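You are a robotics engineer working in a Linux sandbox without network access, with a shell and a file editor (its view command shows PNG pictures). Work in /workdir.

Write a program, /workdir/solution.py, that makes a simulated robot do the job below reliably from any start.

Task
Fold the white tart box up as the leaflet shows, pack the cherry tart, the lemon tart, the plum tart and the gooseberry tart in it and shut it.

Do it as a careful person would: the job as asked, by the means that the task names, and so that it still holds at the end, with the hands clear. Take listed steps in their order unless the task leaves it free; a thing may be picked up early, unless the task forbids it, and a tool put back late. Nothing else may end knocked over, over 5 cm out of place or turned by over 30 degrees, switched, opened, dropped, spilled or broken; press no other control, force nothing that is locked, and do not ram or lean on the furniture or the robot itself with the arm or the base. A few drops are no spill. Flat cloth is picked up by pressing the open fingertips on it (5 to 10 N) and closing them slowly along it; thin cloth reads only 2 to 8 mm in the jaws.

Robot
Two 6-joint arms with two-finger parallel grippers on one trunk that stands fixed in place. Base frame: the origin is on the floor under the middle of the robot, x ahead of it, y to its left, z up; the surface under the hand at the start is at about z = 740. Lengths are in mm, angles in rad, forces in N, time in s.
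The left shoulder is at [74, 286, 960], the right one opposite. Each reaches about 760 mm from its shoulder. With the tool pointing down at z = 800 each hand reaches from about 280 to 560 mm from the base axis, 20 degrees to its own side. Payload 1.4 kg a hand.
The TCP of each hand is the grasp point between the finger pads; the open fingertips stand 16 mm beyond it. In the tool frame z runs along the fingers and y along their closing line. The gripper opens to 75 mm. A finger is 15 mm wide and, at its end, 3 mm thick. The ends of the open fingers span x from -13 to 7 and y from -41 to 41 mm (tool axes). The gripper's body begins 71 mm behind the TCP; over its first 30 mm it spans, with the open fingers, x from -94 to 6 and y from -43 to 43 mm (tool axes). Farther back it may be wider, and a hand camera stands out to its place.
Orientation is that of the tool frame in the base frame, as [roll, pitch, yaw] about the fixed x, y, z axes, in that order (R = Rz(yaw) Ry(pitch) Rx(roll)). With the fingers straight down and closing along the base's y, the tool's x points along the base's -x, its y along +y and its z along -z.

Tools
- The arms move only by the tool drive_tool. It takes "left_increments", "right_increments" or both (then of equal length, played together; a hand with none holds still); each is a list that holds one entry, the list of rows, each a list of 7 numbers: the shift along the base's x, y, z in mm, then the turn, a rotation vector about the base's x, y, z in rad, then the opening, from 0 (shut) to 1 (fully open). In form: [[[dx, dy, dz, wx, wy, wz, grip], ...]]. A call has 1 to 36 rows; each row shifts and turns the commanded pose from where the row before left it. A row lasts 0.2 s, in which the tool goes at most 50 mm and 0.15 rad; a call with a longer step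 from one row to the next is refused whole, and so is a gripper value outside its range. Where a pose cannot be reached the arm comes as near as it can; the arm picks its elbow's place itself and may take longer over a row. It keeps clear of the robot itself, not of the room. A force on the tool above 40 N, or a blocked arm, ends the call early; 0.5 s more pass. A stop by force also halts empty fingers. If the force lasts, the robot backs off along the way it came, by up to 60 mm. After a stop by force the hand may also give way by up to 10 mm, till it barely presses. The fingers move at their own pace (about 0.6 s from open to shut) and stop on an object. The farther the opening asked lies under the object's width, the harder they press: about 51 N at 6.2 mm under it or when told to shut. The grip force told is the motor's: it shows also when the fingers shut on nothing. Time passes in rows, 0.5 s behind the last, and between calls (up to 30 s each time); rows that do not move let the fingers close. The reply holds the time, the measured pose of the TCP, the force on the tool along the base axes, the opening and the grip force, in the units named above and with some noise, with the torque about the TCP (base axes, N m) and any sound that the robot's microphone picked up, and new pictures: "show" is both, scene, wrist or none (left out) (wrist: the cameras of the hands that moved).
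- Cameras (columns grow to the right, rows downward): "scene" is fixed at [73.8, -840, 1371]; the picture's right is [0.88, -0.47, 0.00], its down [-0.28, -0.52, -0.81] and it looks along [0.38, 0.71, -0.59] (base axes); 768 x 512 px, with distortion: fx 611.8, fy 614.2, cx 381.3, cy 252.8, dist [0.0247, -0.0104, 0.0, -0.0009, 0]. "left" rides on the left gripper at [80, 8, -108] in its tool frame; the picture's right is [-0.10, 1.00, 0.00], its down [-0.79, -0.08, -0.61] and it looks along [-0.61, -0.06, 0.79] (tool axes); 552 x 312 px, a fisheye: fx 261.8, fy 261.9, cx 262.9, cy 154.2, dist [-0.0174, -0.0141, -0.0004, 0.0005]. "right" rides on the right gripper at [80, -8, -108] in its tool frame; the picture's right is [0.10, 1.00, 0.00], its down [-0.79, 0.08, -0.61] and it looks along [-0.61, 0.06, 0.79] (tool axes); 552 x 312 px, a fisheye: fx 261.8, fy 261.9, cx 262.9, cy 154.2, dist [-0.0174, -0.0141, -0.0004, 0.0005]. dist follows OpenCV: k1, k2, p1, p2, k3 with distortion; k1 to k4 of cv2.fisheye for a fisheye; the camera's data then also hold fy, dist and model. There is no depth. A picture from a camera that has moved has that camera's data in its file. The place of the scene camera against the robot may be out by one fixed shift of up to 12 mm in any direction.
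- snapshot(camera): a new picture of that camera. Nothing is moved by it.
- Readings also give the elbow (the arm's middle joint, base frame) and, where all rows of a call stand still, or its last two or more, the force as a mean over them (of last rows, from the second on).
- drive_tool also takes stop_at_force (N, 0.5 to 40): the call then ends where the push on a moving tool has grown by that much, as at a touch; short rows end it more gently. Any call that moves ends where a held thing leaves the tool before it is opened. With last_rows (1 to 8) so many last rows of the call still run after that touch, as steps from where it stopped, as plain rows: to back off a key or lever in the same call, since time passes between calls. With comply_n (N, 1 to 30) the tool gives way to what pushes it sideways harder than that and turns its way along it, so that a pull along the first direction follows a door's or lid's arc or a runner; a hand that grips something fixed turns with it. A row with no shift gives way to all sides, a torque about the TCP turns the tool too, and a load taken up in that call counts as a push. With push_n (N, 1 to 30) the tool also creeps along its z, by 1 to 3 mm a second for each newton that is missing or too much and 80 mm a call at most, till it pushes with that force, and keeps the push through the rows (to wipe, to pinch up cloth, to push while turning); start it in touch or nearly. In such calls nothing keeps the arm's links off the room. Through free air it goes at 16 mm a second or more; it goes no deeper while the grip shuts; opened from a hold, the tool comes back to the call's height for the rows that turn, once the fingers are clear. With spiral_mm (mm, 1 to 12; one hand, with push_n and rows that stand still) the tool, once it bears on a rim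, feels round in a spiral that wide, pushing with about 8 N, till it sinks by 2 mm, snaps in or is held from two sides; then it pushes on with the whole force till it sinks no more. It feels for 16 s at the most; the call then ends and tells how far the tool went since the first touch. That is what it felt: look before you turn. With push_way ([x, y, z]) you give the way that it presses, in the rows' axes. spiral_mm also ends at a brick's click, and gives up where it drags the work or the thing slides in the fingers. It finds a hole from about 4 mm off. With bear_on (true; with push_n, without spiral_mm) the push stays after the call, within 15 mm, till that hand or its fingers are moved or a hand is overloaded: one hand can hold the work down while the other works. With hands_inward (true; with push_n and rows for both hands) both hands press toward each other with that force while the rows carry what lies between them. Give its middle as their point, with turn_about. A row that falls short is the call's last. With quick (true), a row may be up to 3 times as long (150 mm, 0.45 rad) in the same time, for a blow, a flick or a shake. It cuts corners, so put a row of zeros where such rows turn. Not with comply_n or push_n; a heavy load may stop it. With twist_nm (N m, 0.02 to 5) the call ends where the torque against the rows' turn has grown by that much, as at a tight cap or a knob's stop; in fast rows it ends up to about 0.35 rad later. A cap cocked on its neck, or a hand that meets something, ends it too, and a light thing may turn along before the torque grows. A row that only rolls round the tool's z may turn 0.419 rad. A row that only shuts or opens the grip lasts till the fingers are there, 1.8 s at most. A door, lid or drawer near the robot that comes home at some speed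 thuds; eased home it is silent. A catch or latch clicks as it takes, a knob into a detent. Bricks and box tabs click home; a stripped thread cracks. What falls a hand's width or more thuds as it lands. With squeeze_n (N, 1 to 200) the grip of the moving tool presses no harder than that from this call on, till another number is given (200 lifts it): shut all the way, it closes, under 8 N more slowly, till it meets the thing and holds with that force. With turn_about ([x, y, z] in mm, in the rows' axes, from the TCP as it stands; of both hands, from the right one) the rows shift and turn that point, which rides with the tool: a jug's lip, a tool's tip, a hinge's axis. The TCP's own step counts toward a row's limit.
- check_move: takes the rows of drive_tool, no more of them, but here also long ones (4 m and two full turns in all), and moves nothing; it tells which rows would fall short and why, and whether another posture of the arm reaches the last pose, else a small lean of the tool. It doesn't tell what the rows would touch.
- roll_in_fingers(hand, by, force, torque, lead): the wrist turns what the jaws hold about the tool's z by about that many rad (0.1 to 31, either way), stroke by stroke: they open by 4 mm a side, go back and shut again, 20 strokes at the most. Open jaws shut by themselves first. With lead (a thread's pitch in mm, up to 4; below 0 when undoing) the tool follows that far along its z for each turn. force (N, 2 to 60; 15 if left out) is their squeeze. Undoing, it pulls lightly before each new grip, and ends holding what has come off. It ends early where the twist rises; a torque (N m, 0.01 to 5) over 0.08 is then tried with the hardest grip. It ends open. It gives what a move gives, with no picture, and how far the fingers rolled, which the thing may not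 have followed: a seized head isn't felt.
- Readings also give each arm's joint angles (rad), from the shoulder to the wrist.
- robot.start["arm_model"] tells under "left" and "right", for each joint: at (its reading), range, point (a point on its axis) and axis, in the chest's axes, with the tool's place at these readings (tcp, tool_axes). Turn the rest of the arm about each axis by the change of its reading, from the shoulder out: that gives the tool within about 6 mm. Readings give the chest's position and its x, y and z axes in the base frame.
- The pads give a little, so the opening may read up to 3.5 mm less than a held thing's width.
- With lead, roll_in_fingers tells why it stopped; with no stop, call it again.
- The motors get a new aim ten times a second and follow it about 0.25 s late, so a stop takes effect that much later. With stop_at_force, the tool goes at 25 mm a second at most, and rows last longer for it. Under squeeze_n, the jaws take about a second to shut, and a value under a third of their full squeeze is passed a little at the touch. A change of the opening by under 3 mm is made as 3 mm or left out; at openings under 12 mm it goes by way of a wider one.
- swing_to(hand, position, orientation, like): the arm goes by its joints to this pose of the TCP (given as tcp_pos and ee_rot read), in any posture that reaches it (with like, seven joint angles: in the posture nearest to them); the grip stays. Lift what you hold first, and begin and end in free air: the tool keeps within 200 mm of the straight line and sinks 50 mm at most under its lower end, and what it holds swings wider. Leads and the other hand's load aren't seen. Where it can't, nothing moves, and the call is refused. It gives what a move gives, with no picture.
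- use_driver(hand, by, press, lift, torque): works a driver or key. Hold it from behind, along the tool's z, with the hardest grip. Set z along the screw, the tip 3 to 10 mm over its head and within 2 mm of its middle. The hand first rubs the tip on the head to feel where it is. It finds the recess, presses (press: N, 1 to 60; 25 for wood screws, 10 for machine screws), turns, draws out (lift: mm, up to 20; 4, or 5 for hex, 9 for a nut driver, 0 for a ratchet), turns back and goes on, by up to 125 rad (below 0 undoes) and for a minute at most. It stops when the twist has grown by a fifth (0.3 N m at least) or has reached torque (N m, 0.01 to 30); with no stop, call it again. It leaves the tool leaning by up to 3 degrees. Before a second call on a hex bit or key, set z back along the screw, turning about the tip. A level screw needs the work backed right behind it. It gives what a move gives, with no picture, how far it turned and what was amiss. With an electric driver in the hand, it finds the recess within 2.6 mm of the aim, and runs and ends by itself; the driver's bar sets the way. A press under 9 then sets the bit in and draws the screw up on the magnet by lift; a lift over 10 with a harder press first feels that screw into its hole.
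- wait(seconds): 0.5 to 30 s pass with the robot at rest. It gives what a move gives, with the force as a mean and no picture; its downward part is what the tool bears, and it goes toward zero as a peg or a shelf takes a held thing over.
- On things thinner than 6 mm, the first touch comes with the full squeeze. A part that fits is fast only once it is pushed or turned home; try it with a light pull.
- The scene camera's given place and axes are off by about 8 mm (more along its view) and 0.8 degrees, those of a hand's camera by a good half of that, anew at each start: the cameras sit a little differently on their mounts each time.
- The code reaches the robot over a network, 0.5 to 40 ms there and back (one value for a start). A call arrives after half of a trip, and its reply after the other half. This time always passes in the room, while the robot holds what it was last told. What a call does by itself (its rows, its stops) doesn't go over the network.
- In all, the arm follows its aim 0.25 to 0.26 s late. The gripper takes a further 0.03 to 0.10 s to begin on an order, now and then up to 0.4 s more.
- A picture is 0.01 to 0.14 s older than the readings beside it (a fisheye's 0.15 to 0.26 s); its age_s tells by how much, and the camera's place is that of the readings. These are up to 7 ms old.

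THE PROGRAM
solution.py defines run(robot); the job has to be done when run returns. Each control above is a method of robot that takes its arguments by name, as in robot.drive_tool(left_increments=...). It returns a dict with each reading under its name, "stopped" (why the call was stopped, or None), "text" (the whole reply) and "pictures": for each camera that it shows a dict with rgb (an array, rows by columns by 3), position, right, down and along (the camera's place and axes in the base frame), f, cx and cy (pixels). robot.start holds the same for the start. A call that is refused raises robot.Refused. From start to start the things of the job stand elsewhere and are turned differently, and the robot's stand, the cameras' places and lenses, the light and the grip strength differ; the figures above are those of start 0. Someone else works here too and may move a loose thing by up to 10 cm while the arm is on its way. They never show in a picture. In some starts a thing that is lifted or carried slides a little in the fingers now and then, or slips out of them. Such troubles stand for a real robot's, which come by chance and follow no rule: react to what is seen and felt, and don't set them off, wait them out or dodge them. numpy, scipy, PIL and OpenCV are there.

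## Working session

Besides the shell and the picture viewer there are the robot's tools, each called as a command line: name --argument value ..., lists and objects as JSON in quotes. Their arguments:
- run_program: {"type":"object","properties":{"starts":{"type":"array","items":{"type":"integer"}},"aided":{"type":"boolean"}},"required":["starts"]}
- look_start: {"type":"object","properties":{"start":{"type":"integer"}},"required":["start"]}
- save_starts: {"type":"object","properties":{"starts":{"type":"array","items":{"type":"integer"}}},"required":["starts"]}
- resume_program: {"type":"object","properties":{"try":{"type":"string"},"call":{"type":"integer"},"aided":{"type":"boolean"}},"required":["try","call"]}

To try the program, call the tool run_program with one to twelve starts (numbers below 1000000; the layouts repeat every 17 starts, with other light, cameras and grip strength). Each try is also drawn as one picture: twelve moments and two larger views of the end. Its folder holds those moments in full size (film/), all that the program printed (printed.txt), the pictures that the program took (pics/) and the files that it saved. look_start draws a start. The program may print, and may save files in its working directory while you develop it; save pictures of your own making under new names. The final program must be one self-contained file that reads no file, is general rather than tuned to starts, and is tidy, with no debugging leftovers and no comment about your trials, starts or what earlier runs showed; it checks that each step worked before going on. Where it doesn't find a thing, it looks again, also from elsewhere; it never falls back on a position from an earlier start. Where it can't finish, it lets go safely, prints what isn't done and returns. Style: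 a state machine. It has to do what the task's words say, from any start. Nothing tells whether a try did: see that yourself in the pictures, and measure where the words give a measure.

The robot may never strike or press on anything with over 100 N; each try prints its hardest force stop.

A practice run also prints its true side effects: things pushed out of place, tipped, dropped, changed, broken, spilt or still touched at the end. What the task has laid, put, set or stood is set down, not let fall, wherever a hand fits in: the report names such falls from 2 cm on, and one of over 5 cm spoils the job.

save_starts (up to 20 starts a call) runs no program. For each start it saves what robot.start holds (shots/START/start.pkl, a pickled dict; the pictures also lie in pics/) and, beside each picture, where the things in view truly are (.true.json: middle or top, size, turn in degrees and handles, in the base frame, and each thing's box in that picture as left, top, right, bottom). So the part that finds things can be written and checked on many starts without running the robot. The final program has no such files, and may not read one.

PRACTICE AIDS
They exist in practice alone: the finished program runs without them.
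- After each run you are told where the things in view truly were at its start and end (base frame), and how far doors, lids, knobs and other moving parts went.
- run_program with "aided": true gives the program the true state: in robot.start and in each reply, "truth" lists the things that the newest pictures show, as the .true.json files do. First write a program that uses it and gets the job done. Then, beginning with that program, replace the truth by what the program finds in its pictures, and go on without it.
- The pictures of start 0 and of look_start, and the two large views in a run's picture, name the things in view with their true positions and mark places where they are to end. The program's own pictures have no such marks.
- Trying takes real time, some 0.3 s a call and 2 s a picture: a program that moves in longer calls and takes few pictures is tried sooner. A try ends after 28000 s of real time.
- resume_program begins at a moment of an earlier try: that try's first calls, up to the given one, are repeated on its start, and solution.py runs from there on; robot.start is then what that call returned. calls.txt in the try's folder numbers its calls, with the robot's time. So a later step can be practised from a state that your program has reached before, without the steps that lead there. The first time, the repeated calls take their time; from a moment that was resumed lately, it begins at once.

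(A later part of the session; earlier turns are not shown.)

```bash
cd /workdir/w; cat src/a_arm.py src/b_see.py
```

```text
"""Folds the white tart box, packs the four tarts in it and shuts it.

Lengths are in mm, forces in N, joint angles in rad; tool and fold angles are in degrees.
"""
import contextlib
import copy
import functools
import itertools
from collections import Counter, namedtuple

import cv2
import numpy as np
from scipy.spatial.distance import cdist
from scipy.spatial.transform import Rotation

X, Y, Z = np.eye(3)
TABLE = 740.0
HANDS = ('left', 'right')


class Trouble(Exception):
    """The job cannot go on."""


class Upset(Exception):
    """Things are not as the step in hand took them to be."""


# ---------------------------------------------------------------- geometry

def vec(*v):
    return np.array(v, float)


def unit(v):
    return v / (np.linalg.norm(v, axis=-1, keepdims=True) + 1e-12)


def sin(deg):
    return np.sin(np.radians(deg))


def cos(deg):
    return np.cos(np.radians(deg))


def rot(w):
    return cv2.Rodrigues(np.array(w, float))[0]


def turn(axis, deg):
    return rot(axis * np.radians(deg))


def rotvec(R):
    return Rotation.from_matrix(R).as_rotvec()


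def ori(yaw=0, pitch=0, roll=0):
    """Tool axes: fingers down and camera toward -x at zero; pitch leans the hand to the camera's side."""
    return turn(Z, yaw) @ turn(X, roll) @ turn(Y, 180 - pitch)


def other(hand):
    return HANDS[hand == 'left']


# ---------------------------------------------------------------- the arms

JOINTS = [0, 1, 3, 4, 5, 6]
SERVO = vec(80, 80, 80, 10, 10, 10) * 1000
FLEX = vec(0.05, 0.05, 0.12, 0.07, 0.07, 0.1) / SERVO
FRICTION = vec(3.5, 12, 7.5, 6.5, 7.5, 5.5) / 1000
LEVER = vec(1.5, 2, 1.5, 1, 1, 0.5)
SHOULDER, UPPER, FORE, WRIST, ELBOW_SET = 20.0, 264.0, 252.24, 74.0, 0.2402
WRIST_IN_TOOL = vec(-44.05, 0, -166.3)
OPEN = 75.0
TIP = vec(0, 0, 16)
PALM = vec(-94, 0, -62)

# Spheres that wrap a hand and forearm: link, centre, radius, and the way they ride with the fingers.
HULL = np.array(
    [(0, x, s * y, z, r, s * ride) for s in (-1, 1) for x, y, z, r, ride in (
        (-3, 2, 10, 7, 1), (-7, 6, -18, 11, 1), (-5, 14, -46, 12, 1), (-35, 8, -42, 12, 1),
        (-90, 25, -62, 7, -1), (2, 33, -76, 6, 1), (-50, 44, -86, 8, 0), (-92, 33, -82, 9, 0))]
    + [(0, -44, 0, -100, 28, 0), (0, -43, 0, -159, 32, 0), (0, 88, 0, -124, 15, 0), (0, 40, 0, -125, 9, 0),
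       (1, 72, 0, 0, 32, 0), (1, 13, 0, 4, 31, 0), (2, 0, 8, 8, 48, 0), (2, 0, 70, 50, 31, 0),
       (3, 0, 9, -14, 49, 0), (3, 0, 0, -95, 32, 0), (3, 0, 0, -170, 30, 0)])
HULL_LINK, HULL_RADIUS = HULL[:, 0].astype(int), HULL[:, 4]

Way = namedtuple('Way', 'at R opening force point', defaults=(np.zeros(3), TIP))
Way.__doc__ = 'The tool with axes R, its own spot `point` at `at`, exerting `force` there.'


class Arm:
    """One arm: its kinematics, what is known of its errors, and what it was last told."""

    def __init__(self, name, start):
        self.name = name
        self.side = 1 if name == 'left' else -1
        self.root = vec(60, 300 * self.side, 960)
        self.limits = np.array(start['arm_model'][name]['range'])[JOINTS]
        self.errors = np.zeros(18)
        self.holding = None
        self.read(start)
        self.let_go()

    def read(self, reply):
        self.q = np.array(reply[self.name + '_joint angles'])[JOINTS]
        self.tcp = np.array(reply[self.name + '_tcp_pos'])
        self.axes = Rotation.from_euler('xyz', reply[self.name + '_ee_rot']).as_matrix()
        self.opening = reply[self.name + '_opening']

    def let_go(self):
        """Takes the present readings as the command, as the robot does after a stop."""
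        self.command = self.tcp, self.axes
        self.aim = self.q.copy()
        self.lead = np.zeros(6)
        self.torque = np.zeros(6)
        self.force = np.zeros(3)
        self.asked = min(self.opening, OPEN)

    @property
    def offset(self):
        return self.errors[:6] + self.errors[6:12]

    def true_joints(self):
        return self.q + self.offset - FLEX * self.torque

    def told(self, q, torque):
        """The joint angles to ask for, so that the joints stand at q under these torques."""
        return q - self.offset + (FLEX + 1 / SERVO) * torque

    def forward(self, q):
        """The TCP, the tool's axes, and a point on and the direction of each joint's axis."""
        s = self.side
        out = vec(np.cos(q[0]), -s * np.sin(q[0]), 0)
        across = vec(-out[1], out[0], 0)
        link = lambda a: np.sin(a) * out + np.cos(a) * Z
        shoulder = self.root + SHOULDER * out
        elbow = shoulder + UPPER * link(q[1])
        cuff = elbow + FORE * link(q[1] + q[2] - ELBOW_SET)
        lean = q[1] + q[2] + q[3]
        wrist = cuff + WRIST * link(lean)
        n = link(lean + np.pi / 2)
        z = np.sin(q[4]) * link(lean) - s * np.cos(q[4]) * across
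        m = np.cos(q[4]) * s * link(lean) + np.sin(q[4]) * across
        c6, s6 = np.cos(q[5]), s * np.sin(q[5])
        R = np.array([c6 * n - s6 * m, s6 * n + c6 * m, z]).T
        return (wrist - R @ WRIST_IN_TOOL, R, np.array([self.root, shoulder, elbow, cuff, wrist, wrist]),
                np.array([-s * Z, across, across, across, -s * n, -s * z]))

    def inverse(self, tcp, R):
        """The joint angles for a pose, and the reach that is left over."""
        s = self.side
        w = tcp + R @ WRIST_IN_TOOL - self.root
        a = np.arctan2(w[1], w[0])
        out, across, z = vec(np.cos(a), np.sin(a), 0), vec(-np.sin(a), np.cos(a), 0), R[:, 2]
        lean = np.arctan2(z @ out, z[2]) % (2 * np.pi)
        n = np.cos(lean) * out - np.sin(lean) * Z
        r, h = w @ out - SHOULDER - WRIST * np.sin(lean), w[2] - WRIST * np.cos(lean)
        d = np.hypot(r, h)
        bend = np.arccos(np.clip((d * d - UPPER ** 2 - FORE ** 2) / (2 * UPPER * FORE), -1, 1))
        up = np.arctan2(r, h) - np.arctan2(FORE * np.sin(bend), UPPER + FORE * np.cos(bend))
        q = vec(-s * a, up, bend + ELBOW_SET, lean - up - bend - ELBOW_SET,
                np.arccos(np.clip(-s * z @ across, -1, 1)), s * np.arctan2(n @ R[:, 1], n @ R[:, 0]))
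        return q, UPPER + FORE - d

    def solve(self, way):
        """True joint angles and joint torques for a way point, and how far it is from being out of reach."""
        q, spare = self.inverse(way.at - way.R @ way.point, way.R)
        torque = np.zeros(6)
        if np.any(way.force):
            _, _, points, axes = self.forward(q)
            torque = np.cross(axes, way.at - points) @ way.force
        told = self.told(q, torque)
        low, high = np.minimum(told, q - self.offset + 0.03), np.maximum(told, q - self.offset - 0.03)
        room = min((low - self.limits[:, 0]).min(), (self.limits[:, 1] - high).min(), low[2] - ELBOW_SET - 0.2)
        return q, torque, min(200 * room + min(spare, 0), 100 * (0.52 - np.linalg.norm(torque / SERVO * LEVER)))

    def links(self, q):
        """Origins and axes of the tool, the wrist, the cuff and the forearm."""
        tcp, R, points, axes = self.forward(q)
        pairs = ((self.side * axes[4], R[:, 2]), (axes[3], unit(points[4] - points[3])),
                 (axes[3], unit(points[3] - points[2])))
        return points[[0, 4, 3, 3]] + np.outer([1, 0, 0, 0], tcp - points[0]), \
            np.array([R] + [np.array([x, np.cross(z, x), z]).T for x, z in pairs])

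    def hull(self, q, opening):
        origins, frames = self.links(q)
        centres = HULL[:, 1:4] + np.outer(HULL[:, 5], Y) * opening / 2
        return origins[HULL_LINK] + np.einsum('nij,nj->ni', frames[HULL_LINK], centres)

    def here(self, point=TIP):
        """The way point that the arm is holding."""
        tcp, R = self.forward(self.aim + self.offset)[:2]
        return Way(tcp + R @ point, R, self.asked, self.force, point)

    def shortfall(self, way):
        """How far the tool is from a way point, and the further force that would take it there."""
        tcp, R, points, axes = self.forward(self.true_joints())
        miss = way.at - tcp - R @ way.point
        J = np.cross(axes, way.at - points)
        return miss, np.linalg.solve(J.T @ (J * (FLEX + 1 / SERVO)[:, None]), miss)

    def row(self, way):
        """The drive row that takes the arm on to a way point, with friction and give allowed for."""
        q, self.torque, _ = self.solve(way)
        aim = q - self.offset
        self.lead = np.clip(self.lead + 8 * (aim - self.aim), -FRICTION, FRICTION)
        self.aim, self.force, self.asked = aim, way.force, way.opening
        tcp, R = self.forward(self.told(q, self.torque) + self.lead)[:2]
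        row = [*(tcp - self.command[0]), *rotvec(R @ self.command[1].T), 0 if self.holding else np.clip(way.opening / OPEN, 0, 1)]
        self.command = tcp, R
        return np.array(row)

    def correct(self):
        """Makes up for what the joints fell short of their aim in free air; gives the miss at the fingertips."""
        miss = self.aim - self.q
        wrong = np.abs(miss) > 0.0015
        overshot = np.where(miss * self.lead < 0, 0.4 * miss.clip(-0.008, 0.008), 0)
        self.command = self.forward(self.aim + self.lead - (miss - overshot) * wrong)[:2]
        self.lead = np.where(wrong, np.sign(miss) * FRICTION, self.lead)
        (a, A), (b, B) = self.forward(self.aim)[:2], self.forward(self.q)[:2]
        return np.linalg.norm(a - b + (A - B) @ TIP)


# ---------------------------------------------------------------- the carton

CARD = 3.0


def mirrored(half):
    return half + [(-u, v) for u, v in half[::-1]]


def blank():
    """Each panel's parent, the way it points from its crease, and its outline in the flat blank.

    The carton's frame has its origin in the middle of the floor, u across it and v toward the front wall.
    """
    panels = {
        'floor': (None, (0, 0), mirrored([(81.5, -84.8), (81.5, 88.2)])),
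        'front': ('floor', (0, 1), mirrored([(81, 88.2), (81, 139.2)])),
        'rim': ('front', (0, 1), mirrored([(80, 139.2), (80, 146.3)])),
        'inner': ('rim', (0, 1), mirrored([(79.5, 146.3), (77, 196.5), (61.5, 196.5), (60, 199.6),
                                           (29.5, 199.6), (28, 196.5)])),
        'back': ('floor', (0, -1), mirrored([(81, -84.8), (81, -135.8)])),
        'lid': ('back', (0, -1), mirrored([(77.5, -135.8), (77.5, -298.8)])),
        'flap': ('lid', (0, -1), mirrored([(73, -298.8), (61.3, -342.3)]))}
    for name, s in (('near', -1), ('far', 1)):
        side = name + ' side'
        for part, parent, out, outline in (
                (' side', 'floor', (s, 0), [(81.5, 85), (133.6, 85), (133.6, -81.3), (81.5, -81.3)]),
                (' front ear', side, (0, 1), [(84, 85), (84, 145.5), (122.3, 145.5), (132, 126), (132, 85)]),
                (' back ear', side, (0, -1), [(84, -81.3), (84, -139.3), (122, -139.3), (131.7, -119), (131.7, -81.3)]),
                (' wing', 'lid', (s, 0), [(77.5, -292), (121.3, -275.3), (121.3, -189), (110, -168), (101, -156.5),
                                          (92, -147.5), (84, -143.3), (77.5, -141.5)])):
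            panels[name + part] = parent, out, [(s * u, v) for u, v in outline]
    return panels


class Panel:
    def __init__(self, name, parent, out, outline):
        self.name, self.index, self.parent = name, INDEX[name], INDEX.get(parent)
        self.outline = np.c_[outline, np.zeros(len(outline))]
        self.out = vec(*out, 0)
        self.hinge = self.outline[0]
        self.axis = np.cross(self.out, Z)
        self.length = ((self.outline - self.hinge) @ self.out).max()
        self.chain = {self.index} | (PANELS[parent].chain if parent else set())

    def holds(self, spots):
        a = self.outline[:, None]
        b = np.roll(a, -1, 0)
        u, v = spots[:, 0], spots[:, 1]
        cut = a[..., 0] + (v - a[..., 1]) * (b[..., 0] - a[..., 0]) / (b[..., 1] - a[..., 1] + 1e-12)
        return (((a[..., 1] > v) != (b[..., 1] > v)) & (u < cut)).sum(0) % 2 == 1


INDEX = {name: i for i, name in enumerate(blank())}
PANELS = {}
for _name, _spec in blank().items():
    PANELS[_name] = Panel(_name, *_spec)
FOLDS = list(PANELS.values())[1:]
MOVES = np.array([[i in p.chain for i in range(len(PANELS))] for p in PANELS.values()], float)
CUT, CREASE, SLOT = range(3)


def panel_frames(angles):
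    """Turn and shift that take each panel from the flat blank to its place at these fold angles."""
    R, t = np.tile(np.eye(3), (len(PANELS), 1, 1)), np.tile(Z * CARD / 2, (len(PANELS), 1))
    for p in FOLDS:
        R[p.index] = R[p.parent] @ turn(p.axis, angles[p.index])
        t[p.index] = t[p.parent] + (R[p.parent] - R[p.index]) @ p.hinge
    return R, t


def edge_marks(step=7.0):
    """Spots along all cuts, creases and slots: panel, kind, place, direction and outward normal."""
    marks = [(0, SLOT, s * u, 82, 0, *X, *Y) for s in (-1, 1) for u in range(33, 58, 6)]
    for p in PANELS.values():
        ends = np.roll(p.outline, -1, 0)
        sense = np.sign(np.cross(p.outline, ends)[:, 2].sum())
        for a, b in zip(p.outline, ends):
            n = round(np.linalg.norm(b - a) / step)
            for x in (a + (b - a) * (k + 0.5) / n for k in range(n)):
                if not any(c.parent == p.index and abs((x - c.hinge) @ c.out) < 0.1
                           and (x - c.outline[0]) @ (x - c.outline[-1]) < 0 for c in FOLDS):
                    creased = p.parent is not None and abs((x - p.hinge) @ p.out) < 0.1
                    marks.append((p.index, CREASE if creased else CUT, *x, *unit(b - a),
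                                  *np.cross(unit(b - a), Z) * sense))
    marks = np.array(marks)
    return marks[:, 0].astype(int), marks[:, 1].astype(int), marks[:, 2:5], marks[:, 5:8], marks[:, 8:]


OWNER, KIND, SPOT, ALONG, OUTWARD = edge_marks()
PARENT = np.array([p.parent or 0 for p in PANELS.values()])[OWNER]


def first_hit(frames, eye, spots):
    """For rays from the eye through the spots: the panel met first (or -1), and how far on, the spot being at 1."""
    depth, who = np.full(len(spots), np.inf), np.full(len(spots), -1)
    for p, R, t in zip(PANELS.values(), *frames):
        e, d = (eye - t) @ R, (spots - eye) @ R
        k = (np.sign(e[2]) * CARD / 2 - e[2]) / np.where(np.abs(d[:, 2]) < 1e-9, 1e-9, d[:, 2])
        hit = (k > 0) & (k < depth) & p.holds(e + k[:, None] * d)
        depth[hit], who[hit] = k[hit], p.index
    return who, depth


# ---------------------------------------------------------------- pictures

OUTLINE, OVERLAP, GROOVE, BEND, RAW = range(5)
EDGE_NOISE = vec(0.6, 1.2, 1.0, 1.5, 0.8)
FINGER_ENDS = np.array([vec(6, -40, 17), vec(6, 40, 17)])
Edges = namedtuple('Edges', 'mark spot look place across pixel normal worth')


class View:
    """A picture from a hand's fisheye camera; `spheres` wrap what may hide the carton, in the camera's frame."""

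    def __init__(self, picture, spheres):
        self.rgb = picture['rgb']
        self.focal, self.centre = vec(picture['f'], picture['fy']), vec(picture['cx'], picture['cy'])
        self.dist = picture['dist']
        log = np.log(cv2.GaussianBlur(self.rgb.astype(np.float32), (0, 0), 0.7) + 4)
< truncated lines 348-438 >
...normal *= np.sign(dot(self.project((place + across - eye) @ R) - pixel, normal))[:, None]
        if in_picture:
            seen &= self.sample(self.hidden, pixel, 1) < 0.5
        return Edges(*(a[seen] for a in (np.arange(len(seen)), SPOT + lip, look, place, across, pixel, normal, worth)))

    def evidence(self, edges, reach):
        """Up to four offsets across each edge at which the picture shows such an edge, and how clearly."""
        line = edges.pixel[:, None] + np.arange(-reach - 4, reach + 5)[:, None] * edges.normal[:, None]
        aside = (edges.normal[:, ::-1] * (2, -2))[:, None]

        def profile(image, outside=0):
            values = sum(self.sample(image, line + j * aside, outside) for j in (-1, 0, 1)) / 3
            return lambda j: values[:, 4 + j:values.shape[1] - 4 + j]
        light, blue, card, hidden = profile(self.light), profile(self.blue), profile(self.card), profile(self.hidden, 1)
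        level = np.maximum(light(-2), light(2)) + 1e-3
        drop = (light(-1) - light(1)) / level
        outline = ((blue(-1) - blue(1)) / (blue(-2) + 1e-3)).clip(0) * (card(-3) - card(3)).clip(0, 1) / 0.15
        overlap = np.maximum(np.abs(drop) * np.maximum(card(-3), card(3)) / 0.06, outline)
        groove = (np.minimum(light(-4), light(4)) - light(0)).clip(0) / level * np.minimum(card(-4), card(4)) / 0.05
        raw = drop.clip(0) * card(-3) / 0.15
        sign = np.choose(edges.look[:, None], [outline, overlap, groove, np.maximum(overlap, groove), raw])
        sign *= hidden(0) < 0.1
        a, b, c = sign[:, :-2], sign[:, 1:-1], sign[:, 2:]
        peaks = np.where((b > a) & (b >= c), b, 0)
        best = np.argsort(-peaks, 1)[:, :4]
        a, b, c, peaks = (np.take_along_axis(x, best, 1) for x in (a, b, c, peaks))
        offset = best + 1 - reach + 0.5 * (a - c) / np.minimum(a - 2 * b + c, -1e-6)
        return offset.clip(-reach, reach), np.tanh(peaks) ** 2

    def fit(self, R0, eye0, angles0, spread, unsure=()):
        """Fits the camera's turn and shift and the fold angles, whose prior covariance is `spread`.

        Gives the change, the information that the picture holds, the edges and how well each was matched.
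        """
        y, prior = np.zeros(len(spread)), np.linalg.inv(spread)
        for reach in (40, 20, 10, 6, 4):
            R, eye, angles = rot(y[:3]) @ R0, eye0 + y[3:6], angles0 + y[6:]
            edges = self.edges(R, eye, angles)
            if len(edges.mark) < 10:
                return 0 * y, 0 * prior, edges, np.zeros(len(edges.mark))
            offset, clarity = self.evidence(edges, reach)
            clarity[MOVES[OWNER[edges.mark]][:, list(unsure)].any(1)] = 0
            slope = np.stack([((self.project((edges.place + d - eye) @ R) - edges.pixel) * edges.normal).sum(1)
                              for d in np.eye(3) / 10], 1) * 10
            J = np.c_[-np.cross(edges.place - eye, slope), -slope, MOVES[OWNER[edges.mark]]]
            J[:, 6] = 0
            for p, Rp, tp in zip(FOLDS, *(f[1:] for f in panel_frames(angles))):
                swing = np.cross(Rp @ p.axis, edges.place - Rp @ p.hinge - tp)
                J[:, 6 + p.index] *= np.radians((swing * slope).sum(1))
            step, doubt = np.zeros(len(y)), np.sqrt(np.einsum('ni,ij,nj->n', J, spread, J))
            for width in reach * vec(0.6, 0.45, 0.35, 0.25, 0.2):
                sigma = np.hypot(EDGE_NOISE[edges.look], np.minimum(width, doubt))
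                miss = offset - (J @ step)[:, None]
                odds = clarity * np.exp(-0.5 * (miss / sigma[:, None]) ** 2)
                weight = odds.sum(1) / (odds.sum(1) + 0.08) / sigma ** 2 / 3
                miss = (odds * miss).sum(1) / (odds.sum(1) + 1e-9)
                info = J.T @ (J * weight[:, None])
                step = step + np.linalg.solve(info + prior, J.T @ (weight * miss) - prior @ (y + step))
            y = y + step
        return y, info, edges, (clarity * (np.abs(offset - (J @ step)[:, None]) < 2)).max(1)


# ---------------------------------------------------------------- keeping track

ARM_DOUBT = np.r_[[0.04] * 6, [0.002] * 3, [0.004] * 3, [0.01] * 3, [4.5] * 3]
BOX, ANGLES = 36, 42
GOOD_FIT, FAIR_FIT = 0.5, 0.33


class Tracker:
    """A Kalman filter over the arms' errors, the carton's pose and its fold angles.

    An arm's errors are its joints' offsets, their play, and the turn and shift of its camera on the mount.
    What a step left open waits for the next picture: `ranges` of single folds, and `guesses` at several together.
    """

    def __init__(self, arms, start):
        self.arms = arms
        self.origin, self.R = vec(420, 50, TABLE), np.eye(3)
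        self.angles = np.zeros(len(PANELS))
        self.P = np.diag(np.r_[ARM_DOUBT, ARM_DOUBT, [1e-4] * 3, [0.3] * 3, [0.3] * len(PANELS)] ** 2)
        self.ranges, self.guesses = {}, []
        self.last_q = {h: arms[h].q for h in HANDS}
        self.fingers_seen = dict.fromkeys(HANDS, 0)
        self.mount = {}
        for h in HANDS:
            arm, p = arms[h], start['pictures'][h]
            axes = Rotation.from_matrix(np.array([p['right'], p['down'], p['along']]).T).as_matrix()
            self.mount[h] = arm.axes.T @ axes, arm.axes.T @ (p['position'] - arm.tcp)

    def __getitem__(self, name):
        return self.angles[INDEX[name]]

    @property
    def yaw(self):
        return np.degrees(np.arctan2(self.R[1, 0], self.R[0, 0]))

    def at(self, *spot):
        return self.origin + self.R @ np.hstack(spot)

    def placed(self, name, spot, folds=()):
        """Where a spot of the flat blank lies, and how its panel is turned, with some folds set to other angles."""
        angles = self.angles.copy()
        for fold, angle in dict(folds).items():
            angles[INDEX[fold]] = angle
        R, t = (f[INDEX[name]] for f in panel_frames(angles))
        return self.at(R @ spot + t), self.R @ R

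    def outlines(self):
        return [self.origin + (p.outline @ R.T + t) @ self.R.T
                for p, R, t in zip(PANELS.values(), *panel_frames(self.angles))]

    def marks(self):
        R, t = panel_frames(self.angles)
        return self.origin + (np.einsum('nij,nj->ni', R[OWNER], SPOT) + t[OWNER]) @ self.R.T

    def moved(self, shift, twist):
        """The carton as it would lie after a shift and a twist."""
        twin = copy.copy(self)
        twin.origin, twin.R = self.origin + shift, turn(Z, twist) @ self.R
        return twin

    def gap(self, spheres, skipped):
        """The least distance from a hand's hull to the panels that stand up."""
        least = np.inf
        local = (spheres - self.origin) @ self.R
        for p, R, t in zip(PANELS.values(), *panel_frames(self.angles)):
            if p.name not in skipped and (p.outline @ R[2] + t[2]).max() > 10:
                c = (local - t) @ R
                away = np.linalg.norm(c - c.clip(p.outline.min(0), p.outline.max(0)), axis=-1)
                least = min(least, (away - HULL_RADIUS + 10 * (HULL[:, 5] != 0)).min())
        return least

    def expect(self, name, angle, doubt, between=None):
        i = ANGLES + INDEX[name]
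        self.angles[INDEX[name]] = angle
        self.P[i] = self.P[:, i] = 0
        self.P[i, i] = doubt ** 2
        if between:
            self.ranges[name] = between

    def loosen(self, shift=0.0, yaw=0.0, folds=0.0):
        self.P[BOX:, BOX:] += np.diag(np.r_[0, 0, np.radians(yaw), shift, shift, 0, [folds] * len(PANELS)] ** 2)

    def camera_in_tool(self, hand):
        (axes, eye), errors = self.mount[hand], self.arms[hand].errors
        return rot(errors[12:15]) @ axes, eye + errors[15:]

    def camera(self, hand):
        """The camera's axes and place in the base frame."""
        arm = self.arms[hand]
        tcp, R = arm.forward(arm.true_joints())[:2]
        axes, eye = self.camera_in_tool(hand)
        return R @ axes, tcp + R @ eye

    def local(self, hand):
        axes, eye = self.camera(hand)
        return self.R.T @ axes, self.R.T @ (eye - self.origin)

    def screens(self, hand, tarts):
        """The spheres that wrap both arms and some tarts, as this hand's camera has them before it."""
        axes, eye = self.camera(hand)
        spheres = [np.c_[a.hull(a.true_joints(), a.opening), HULL_RADIUS] for a in self.arms.values()]
        spheres += [np.r_[a.forward(a.true_joints())[0] - 8 * Z, 33] for a in self.arms.values() if a.holding]
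        spheres = np.vstack(spheres + [np.r_[foot + 8 * Z, 32] for foot in tarts])
        spheres[:, :3] = (spheres[:, :3] - eye) @ axes
        return spheres[np.linalg.norm(spheres[:, :3], axis=1) > spheres[:, 3] + 45]

    def correct(self, change):
        for k, h in enumerate(HANDS):
            self.arms[h].errors += change[18 * k:18 * k + 18]
        self.R = rot(change[BOX:BOX + 3]) @ self.R
        self.origin = self.origin + change[BOX + 3:ANGLES]
        self.angles = self.angles + change[ANGLES:]

    def forget_play(self, hand):
        """The play in the joints is drawn anew, the more so the farther the arm has gone."""
        arm, k = self.arms[hand], 18 * HANDS.index(hand)
        play = slice(k + 6, k + 12)
        keep = 0.97 * np.exp(-np.linalg.norm(arm.q - self.last_q[hand]) / 0.8)
        self.last_q[hand] = arm.q
        arm.errors[6:12] *= keep
        self.P[play] *= keep
        self.P[:, play] *= keep
        self.P[play, play] += (1 - keep ** 2) * np.diag(ARM_DOUBT[6:12] ** 2)

    def see_fingers(self, hand, view):
        """Ties the camera to the fingertips, where both show clearly."""
        if self.fingers_seen[hand] >= 3 or self.arms[hand].opening < OPEN - 1:
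            return
        axes, eye = self.camera_in_tool(hand)
        show = lambda d: view.project((FINGER_ENDS - eye - d[3:]) @ rot(d[:3]) @ axes).ravel()
        expected = show(np.zeros(6))
        ends = [view.finger_end(p) for p in expected.reshape(2, 2)]
        if any(e is None for e in ends):
            return
        H, k = np.zeros((4, len(self.P))), 18 * HANDS.index(hand)
        H[:, k + 12:k + 18] = np.array([show(d) - expected for d in np.eye(6) / 1000]).T * 1000
        miss, S = np.ravel(ends) - expected, H @ self.P @ H.T + np.eye(4) * 0.7 ** 2
        if miss @ np.linalg.solve(S, miss) < 16:
            gain = self.P @ H.T @ np.linalg.inv(S)
            self.correct(gain @ miss)
            self.P -= gain @ S @ gain.T
            self.fingers_seen[hand] += 1

    def sensitivity(self, hand):
        """How the camera's pose in the carton's frame, and the fold angles, follow from the state."""
        arm, k = self.arms[hand], 18 * HANDS.index(hand)
        _, R, points, axes = arm.forward(arm.true_joints())
        eye = self.camera(hand)[1]
        H = np.zeros((6 + len(PANELS), len(self.P)))
        H[:6, k:k + 6] = H[:6, k + 6:k + 12] = np.r_[axes.T, np.cross(axes, eye - points).T]
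        H[:3, k + 12:k + 15] = H[3:6, k + 15:k + 18] = R
        H[:6, BOX:ANGLES] = -np.eye(6)
        H[3:6, BOX:BOX + 3] = -np.cross(np.eye(3), eye - self.origin).T
        H[:3], H[3:6] = self.R.T @ H[:3], self.R.T @ H[3:6]
        H[6:, ANGLES:] = np.eye(len(PANELS))
        return H

    def scan(self, hand, view):
        """Tries each doubtful fold through its range of angles, and keeps the one that the picture bears out."""
        H = self.sensitivity(hand)
        R, eye = self.local(hand)
        y = view.fit(R, eye, self.angles, H @ self.P @ H.T, unsure=[INDEX[name] for name in self.ranges])[0]
        R, eye = rot(y[:3]) @ R, eye + y[3:6]
        for name, (low, high) in self.ranges.items():
            i, angles, scores = INDEX[name], self.angles + y[6:], {}
            for angles[i] in np.arange(low, high + 1, 3.0):
                edges = view.edges(R, eye, angles)
                offset, clarity = view.evidence(edges, 6)
                match = (clarity * np.exp(-0.5 * (offset / 2.5) ** 2)).max(1)
                scores[angles[i]] = np.where(edges.look == OUTLINE, match - 0.5, (match - 0.3) / 2).sum()
            self.expect(name, max(scores, key=scores.get), 3)

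    def trial(self, hand, view, guess):
        """Fits the carton to a picture; gives the share of its edges that match, and the new state and covariance."""
        for name, (angle, doubt) in guess.items():
            self.expect(name, angle, doubt)
        if self.ranges:
            self.scan(hand, view)
        H = self.sensitivity(hand)
        S = H @ self.P @ H.T
        y, info, edges, matched = view.fit(*self.local(hand), self.angles, S)
        faint = (edges.look != OUTLINE) | (view.sample(view.card, edges.pixel + 4 * edges.normal) > 0.5)
        worth = edges.worth * np.select([KIND[edges.mark] == SLOT, edges.look == GROOVE, faint], [1.5, 0.15, 0.5], 1)
        ways = [worth * (np.abs(ALONG[edges.mark, k]) > 0.6) for k in (0, 1)]
        gain = self.P @ H.T @ np.linalg.inv(S)
        P = self.P - gain @ (S - np.linalg.inv(np.linalg.inv(S) + info)) @ gain.T
        return min((w @ matched + 1.2) / (w.sum() + 3) for w in ways), self.angles.copy(), gain @ y, (P + P.T) / 2

    def see_carton(self, hand, view, least=GOOD_FIT):
        """Takes in the best fit of the carton to a picture, if it is good enough."""
        before, trials = (self.angles, self.P), []
        for guess in self.guesses or [{}]:
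            self.angles, self.P = (a.copy() for a in before)
            trials.append(self.trial(hand, view, guess))
        share, self.angles, change, self.P = max(trials, key=lambda trial: trial[0])
        if share < least:
            self.angles, self.P = before
            return False
        self.correct(change)
        self.ranges, self.guesses = {}, []
        return True

    def search(self, views, reach, twist, step=10.0):
        """Moves the carton to where, within this reach and twist, its outline best parts light from dark."""
        shifts = np.arange(-reach, reach + 1, step)
        shifts = np.array([vec(u, v, 0) for u in shifts for v in shifts])
        twists = np.arange(-twist, twist + 1, 4.0)
        score = np.zeros((len(twists), len(shifts)))
        for hand, view in views.items():
            R, eye = self.local(hand)
            edges = view.edges(R, eye, self.angles, in_picture=False)
            pick = np.flatnonzero(edges.look == OUTLINE)[::3]
            spots = np.r_[edges.place[pick] - 12 * edges.across[pick], edges.place[pick] + 12 * edges.across[pick]]
            lightness = cv2.blur((2 * view.card - 1) * (1 - view.hidden), (5, 5))
            for row, angle in zip(score, twists):
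                seen = view.sample(lightness, view.project(((spots @ turn(Z, angle).T - eye) @ R)[None]
                                                           + (shifts @ R)[:, None]))
                row += np.minimum(seen[:, :len(pick)], -seen[:, len(pick):]).sum(1)
        i, j = np.unravel_index(np.argmax(score), score.shape)
        self.origin, self.R = self.at(shifts[j]), self.R @ turn(Z, twists[i])
        self.loosen(shift=10, yaw=3)
```

```bash
cd /workdir/w; sed -n 112,216p src/b_see.py; cat src/c_move.py
```

```text
Edges = namedtuple('Edges', 'mark spot look place across pixel normal worth')


class View:
    """A picture from a hand's fisheye camera; `spheres` wrap what may hide the carton, in the camera's frame."""

    def __init__(self, picture, spheres):
        self.rgb = picture['rgb']
        self.focal, self.centre = vec(picture['f'], picture['fy']), vec(picture['cx'], picture['cy'])
        self.dist = picture['dist']
        log = np.log(cv2.GaussianBlur(self.rgb.astype(np.float32), (0, 0), 0.7) + 4)
        self.tint = log[..., :2] - log[..., 1:]
        lum, warm, red = log.mean(2), self.tint.sum(2), self.tint[..., 0]
        bright = lum > np.percentile(lum, 88)
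        lum = lum - np.median(lum[bright])
        warm, red = (a - np.percentile(a[bright], 30) for a in (warm, red))
        self.light, self.blue = np.exp(lum), np.exp(lum - warm / 2)
        self.card = np.clip((0.52 - warm) / 0.25, 0, 1) * np.clip((lum + 1.35) / 0.3, 0, 1)
        rays = self.rays(np.dstack(np.meshgrid(np.arange(lum.shape[1]), np.arange(lum.shape[0]))))
        covered = lambda more: (rays @ spheres[:, :3].T > np.sqrt(
            ((spheres[:, :3] ** 2).sum(1) - (spheres[:, 3] + more) ** 2).clip(0))).any(2)
        dark = ((lum < -0.6) & covered(14) | (lum < -1.35)) & (warm < 0.3) & (red < 0.4) | covered(-3)
        dark = cv2.morphologyEx(np.uint8(dark), cv2.MORPH_OPEN, np.ones((5, 5)))
        self.hidden = np.float32(cv2.dilate(dark, np.ones((7, 7))))

    def spread(self, angle):
        k, a = self.dist, np.minimum(angle * angle, 2.6)
        return 1 + a * (k[0] + a * (k[1] + a * (k[2] + a * k[3])))

    def project(self, c):
        r = np.hypot(c[..., 0], c[..., 1]) + 1e-9
        angle = np.arctan2(r, c[..., 2])
        return c[..., :2] * (angle * self.spread(angle) / r)[..., None] * self.focal + self.centre

    def rays(self, pixels):
        m = (pixels - self.centre) / self.focal
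        angle = r = np.linalg.norm(m, axis=-1, keepdims=True) + 1e-9
        for _ in range(8):
            angle = r / self.spread(angle)
        return np.concatenate([m * np.sin(angle) / r, np.cos(angle)], -1)

    @staticmethod
    def sample(image, pixels, outside=0):
        if not pixels.size:
            return np.zeros(pixels.shape[:-1])
        grid = np.float32(pixels).reshape(-1, pixels.shape[-2], 2)
        return cv2.remap(np.float32(image), grid, None, cv2.INTER_LINEAR,
                         borderValue=outside).reshape(pixels.shape[:-1])

    def finger_end(self, guess):
        """The pixel of a dark fingertip's end, if it stands against something light."""
        x0, y0 = int(guess[0]) - 30, int(guess[1]) - 32
        patch = cv2.resize(np.float32(self.rgb[y0:y0 + 75, x0:x0 + 60, 0]), None, fx=4, fy=4,
                           interpolation=cv2.INTER_CUBIC)
        dark = np.percentile(patch[-40:], 15)
        level = dark * 1.3 + 5
        for _ in range(2):
            mask = cv2.morphologyEx(np.uint8(patch < level), cv2.MORPH_OPEN, np.ones((5, 5)))
            count, labels, stats, _ = cv2.connectedComponentsWithStats(mask)
            k = 1 + np.argmax(stats[1:, 4]) if count > 1 else 0
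            top = stats[k, 1]
            if top < 24:
                return None
            x = np.nonzero(labels[top:top + 8] == k)[1].mean()
            behind = np.median(patch[top - 20:top - 8, max(int(x) - 10, 0):int(x) + 10])
            level = (dark + behind) / 2
        end = vec(x0 + (x + 0.5) / 4 - 0.5, y0 + top / 4 - 0.5)
        return end if behind > 2 * dark and self.card[int(end[1]) - 5, int(end[0])] > 0.7 else None

    def edges(self, R, eye, angles, in_picture=True):
        """The carton's edges that a camera with axes R at `eye` (both in the carton's frame) should show."""
        frames = panel_frames(angles)
        placed = lambda v: np.einsum('nij,nj->ni', frames[0][OWNER], v)
        dot = lambda a, b: (a * b).sum(1)
        along, outward, face = placed(ALONG), placed(OUTWARD), frames[0][OWNER][:, :, 2]
        place = placed(SPOT) + frames[1][OWNER]
        ray = unit(place - eye)
        across = unit(np.cross(along, ray))
        across *= np.sign(dot(across, outward))[:, None]
        inside = dot(ray, face) < 0
        inside &= (KIND != CREASE) | (dot(ray, frames[0][PARENT][:, :, 2]) < 0)
        corner = (KIND == CREASE) * np.tan(np.radians(angles[OWNER].clip(0, 100)) / 2)
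        lip = np.where(inside, CARD / 2, -CARD / 2)[:, None] * (Z - corner[:, None] * OUTWARD)
        place = place + placed(lip)
        far = np.linalg.norm(place - eye, axis=1)
        depth = first_hit(frames, eye, place - 0.6 * outward)[1]
        seen = (1 - depth) * far < 3 + CARD / np.maximum(np.abs(dot(ray, face)), 0.15)
        step = across * far[:, None] / self.focal[0]
        behind, depth = first_hit(frames, eye, place + 2 * step)
        free = (behind < 0) & (first_hit(frames, eye, place + 5 * step)[0] < 0)
        flat = (np.abs(angles[OWNER]) < 17) | (KIND == SLOT)
        raw = (KIND == CUT) & (-dot(ray, outward) * CARD * self.focal[0] / far > 1.2)
        over_table = place[:, 2] < -260 * ray[:, 2]
        look = np.select([free & over_table, free, raw, KIND == CUT, flat], [OUTLINE, OVERLAP, RAW, OVERLAP, GROOVE], BEND)
        seen &= free | (look != OVERLAP) | ((depth - 1) * far > 6) & (behind >= 0)
        seen &= (look != RAW) | ((depth - 1) * far > 5)
        seen &= np.abs(dot(ray, along)) < 0.95
        pixel = self.project((place - eye) @ R)
        tangent = self.project((place + along - eye) @ R) - pixel
        worth = np.minimum(np.linalg.norm(tangent, axis=1), 1) * np.where(np.abs(dot(ray, face)) < 0.12, 0.3, 1)
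        normal = unit(tangent)[:, ::-1] * (-1, 1)
        normal *= np.sign(dot(self.project((place + across - eye) @ R) - pixel, normal))[:, None]
        if in_picture:
            seen &= self.sample(self.hidden, pixel, 1) < 0.5
        return Edges(*(a[seen] for a in (np.arange(len(seen)), SPOT + lip, look, place, across, pixel, normal, worth)))


# ---------------------------------------------------------------- moving

def between(a, b, step, twist):
    """How many rows it takes from one way point to the next."""
    return max(1, int(np.ceil(max(
        np.linalg.norm(b.at - a.at) / step, np.linalg.norm(rotvec(b.R @ a.R.T)) / twist,
        np.linalg.norm(b.force - a.force) / 2.5))))


def blend(a, b, share):
    return Way(a.at + (b.at - a.at) * share, rot(rotvec(b.R @ a.R.T) * share) @ a.R, b.opening,
               a.force + (b.force - a.force) * share, b.point)


def by_point(way, point):
    """The same way point, told by another spot of the tool."""
    return way._replace(at=way.at + way.R @ (point - way.point), point=point)


class Rig:
    """The robot's two arms and cameras."""

    def __init__(self, robot):
        self.robot = robot
        self.arms = {h: Arm(h, robot.start) for h in HANDS}
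        self.box = Tracker(self.arms, robot.start)
        self.table = Table(self.box)
        self.clicks = 0
        self.slipped = False

    def take(self, reply):
        for arm in self.arms.values():
            arm.read(reply)
        self.clicks += str(reply.get('heard')).count('click')
        return reply

    def drive(self, ways, **options):
        """Drives one row to each way point; tells whether all were played."""
        rows = {h: [] for h in ways}
        for i in range(max(len(w) for w in ways.values())):
            steps = {h: self.arms[h].row(w[min(i, len(w) - 1)]) for h, w in ways.items()}
            parts = 1 + int(max(max(np.linalg.norm(s[:3]) / 49, np.linalg.norm(s[3:6]) / 0.148) for s in steps.values()))
            for h, step in steps.items():
                rows[h] += [np.r_[step[:6] / parts, step[6]].tolist()] * parts
        for first in range(0, len(rows[h]), 36):
            calls = {h + '_increments': [rows[h][first:first + 36]] for h in ways}
            reply = self.take(self.robot.drive_tool(**calls, show='none', **options))
            if reply['stopped'] or 'out of reach' in reply['text']:
                self.halt(ways, reply['stopped'])
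                return False
        return True

    def halt(self, moving, reason):
        """A stop leaves both hands slack, so one that was pressing takes that up again."""
        pressing = {h: [arm.here()] for h, arm in self.arms.items() if reason and h not in moving and arm.force.any()}
        for h in HANDS if reason else moving:
            self.arms[h].let_go()
        if pressing:
            self.follow(pressing)
        self.slipped = 'left the tool' in str(reason)

    def follow(self, paths, step=30.0, twist=0.11, **options):
        """Takes the hands along straight lines through their way points, in step with each other."""
        rows = {h: [] for h in paths}
        now = {h: self.arms[h].here() for h in paths}
        for i in range(max(len(p) for p in paths.values())):
            goals = {h: p[min(i, len(p) - 1)] for h, p in paths.items()}
            now = {h: by_point(now[h], goals[h].point) for h in paths}
            count = max(between(now[h], goals[h], step, twist) for h in paths)
            for h in paths:
                rows[h] += [blend(now[h], goals[h], (k + 1) / count) for k in range(count)]
            now = goals
        return self.drive(rows, **options)

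    def insist(self, paths, **options):
        """Follows way points, and does so again if it was only the card slipping in the jaws that stopped it."""
        for _ in range(3):
            if self.follow(paths, **options):
                return True
            if not self.slipped:
                break
        return False

    def push_along(self, hand, ways, most, **options):
        """Follows way points against a load, pushing harder, up to `most`, wherever the tool falls short."""
        extra = np.zeros(3)
        for way in ways:
            for _ in range(3):
                force = way.force + extra
                force *= min(1, most / (np.linalg.norm(force) + 1e-6))
                if not self.insist({hand: [way._replace(force=force)]}, step=8, **options):
                    return False
                miss, wanting = self.arms[hand].shortfall(way)
                extra = force - way.force + 0.7 * wanting * min(1, 5 / np.linalg.norm(wanting))
                if np.linalg.norm(miss) < 5:
                    break
        return True

    def swing(self, goals):
        """Takes the hands to their goals by even turns of the joints."""
        ends = {h: (self.arms[h].aim + self.arms[h].offset, self.arms[h].solve(g)[0]) for h, g in goals.items()}
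        pace = vec(0.06, 0.06, 0.07, 0.09, 0.11, 0.11)
        count = 1 + int(max(np.linalg.norm((b - a) / pace) for a, b in ends.values()))
        return self.drive({h: [Way(*self.arms[h].forward(q)[:2], goals[h].opening, point=np.zeros(3))
                               for q in np.linspace(a, b, count + 1)[1:]] for h, (a, b) in ends.items()})

    def view(self, hand):
        view = View(self.robot.snapshot(camera=hand)['pictures'][hand], self.box.screens(hand, self.table.in_slots().values()))
        self.box.forget_play(hand)
        self.box.see_fingers(hand, view)
        return view

    def settle(self, goals):
        """Brings hands that are in free air right to their way points."""
        self.follow({h: [goal] for h, goal in goals.items()})
        for _ in range(3):
            if max([self.arms[h].correct() for h in goals]) < 1.0:
                break
            self.drive({h: [goal] for h, goal in goals.items()})
```

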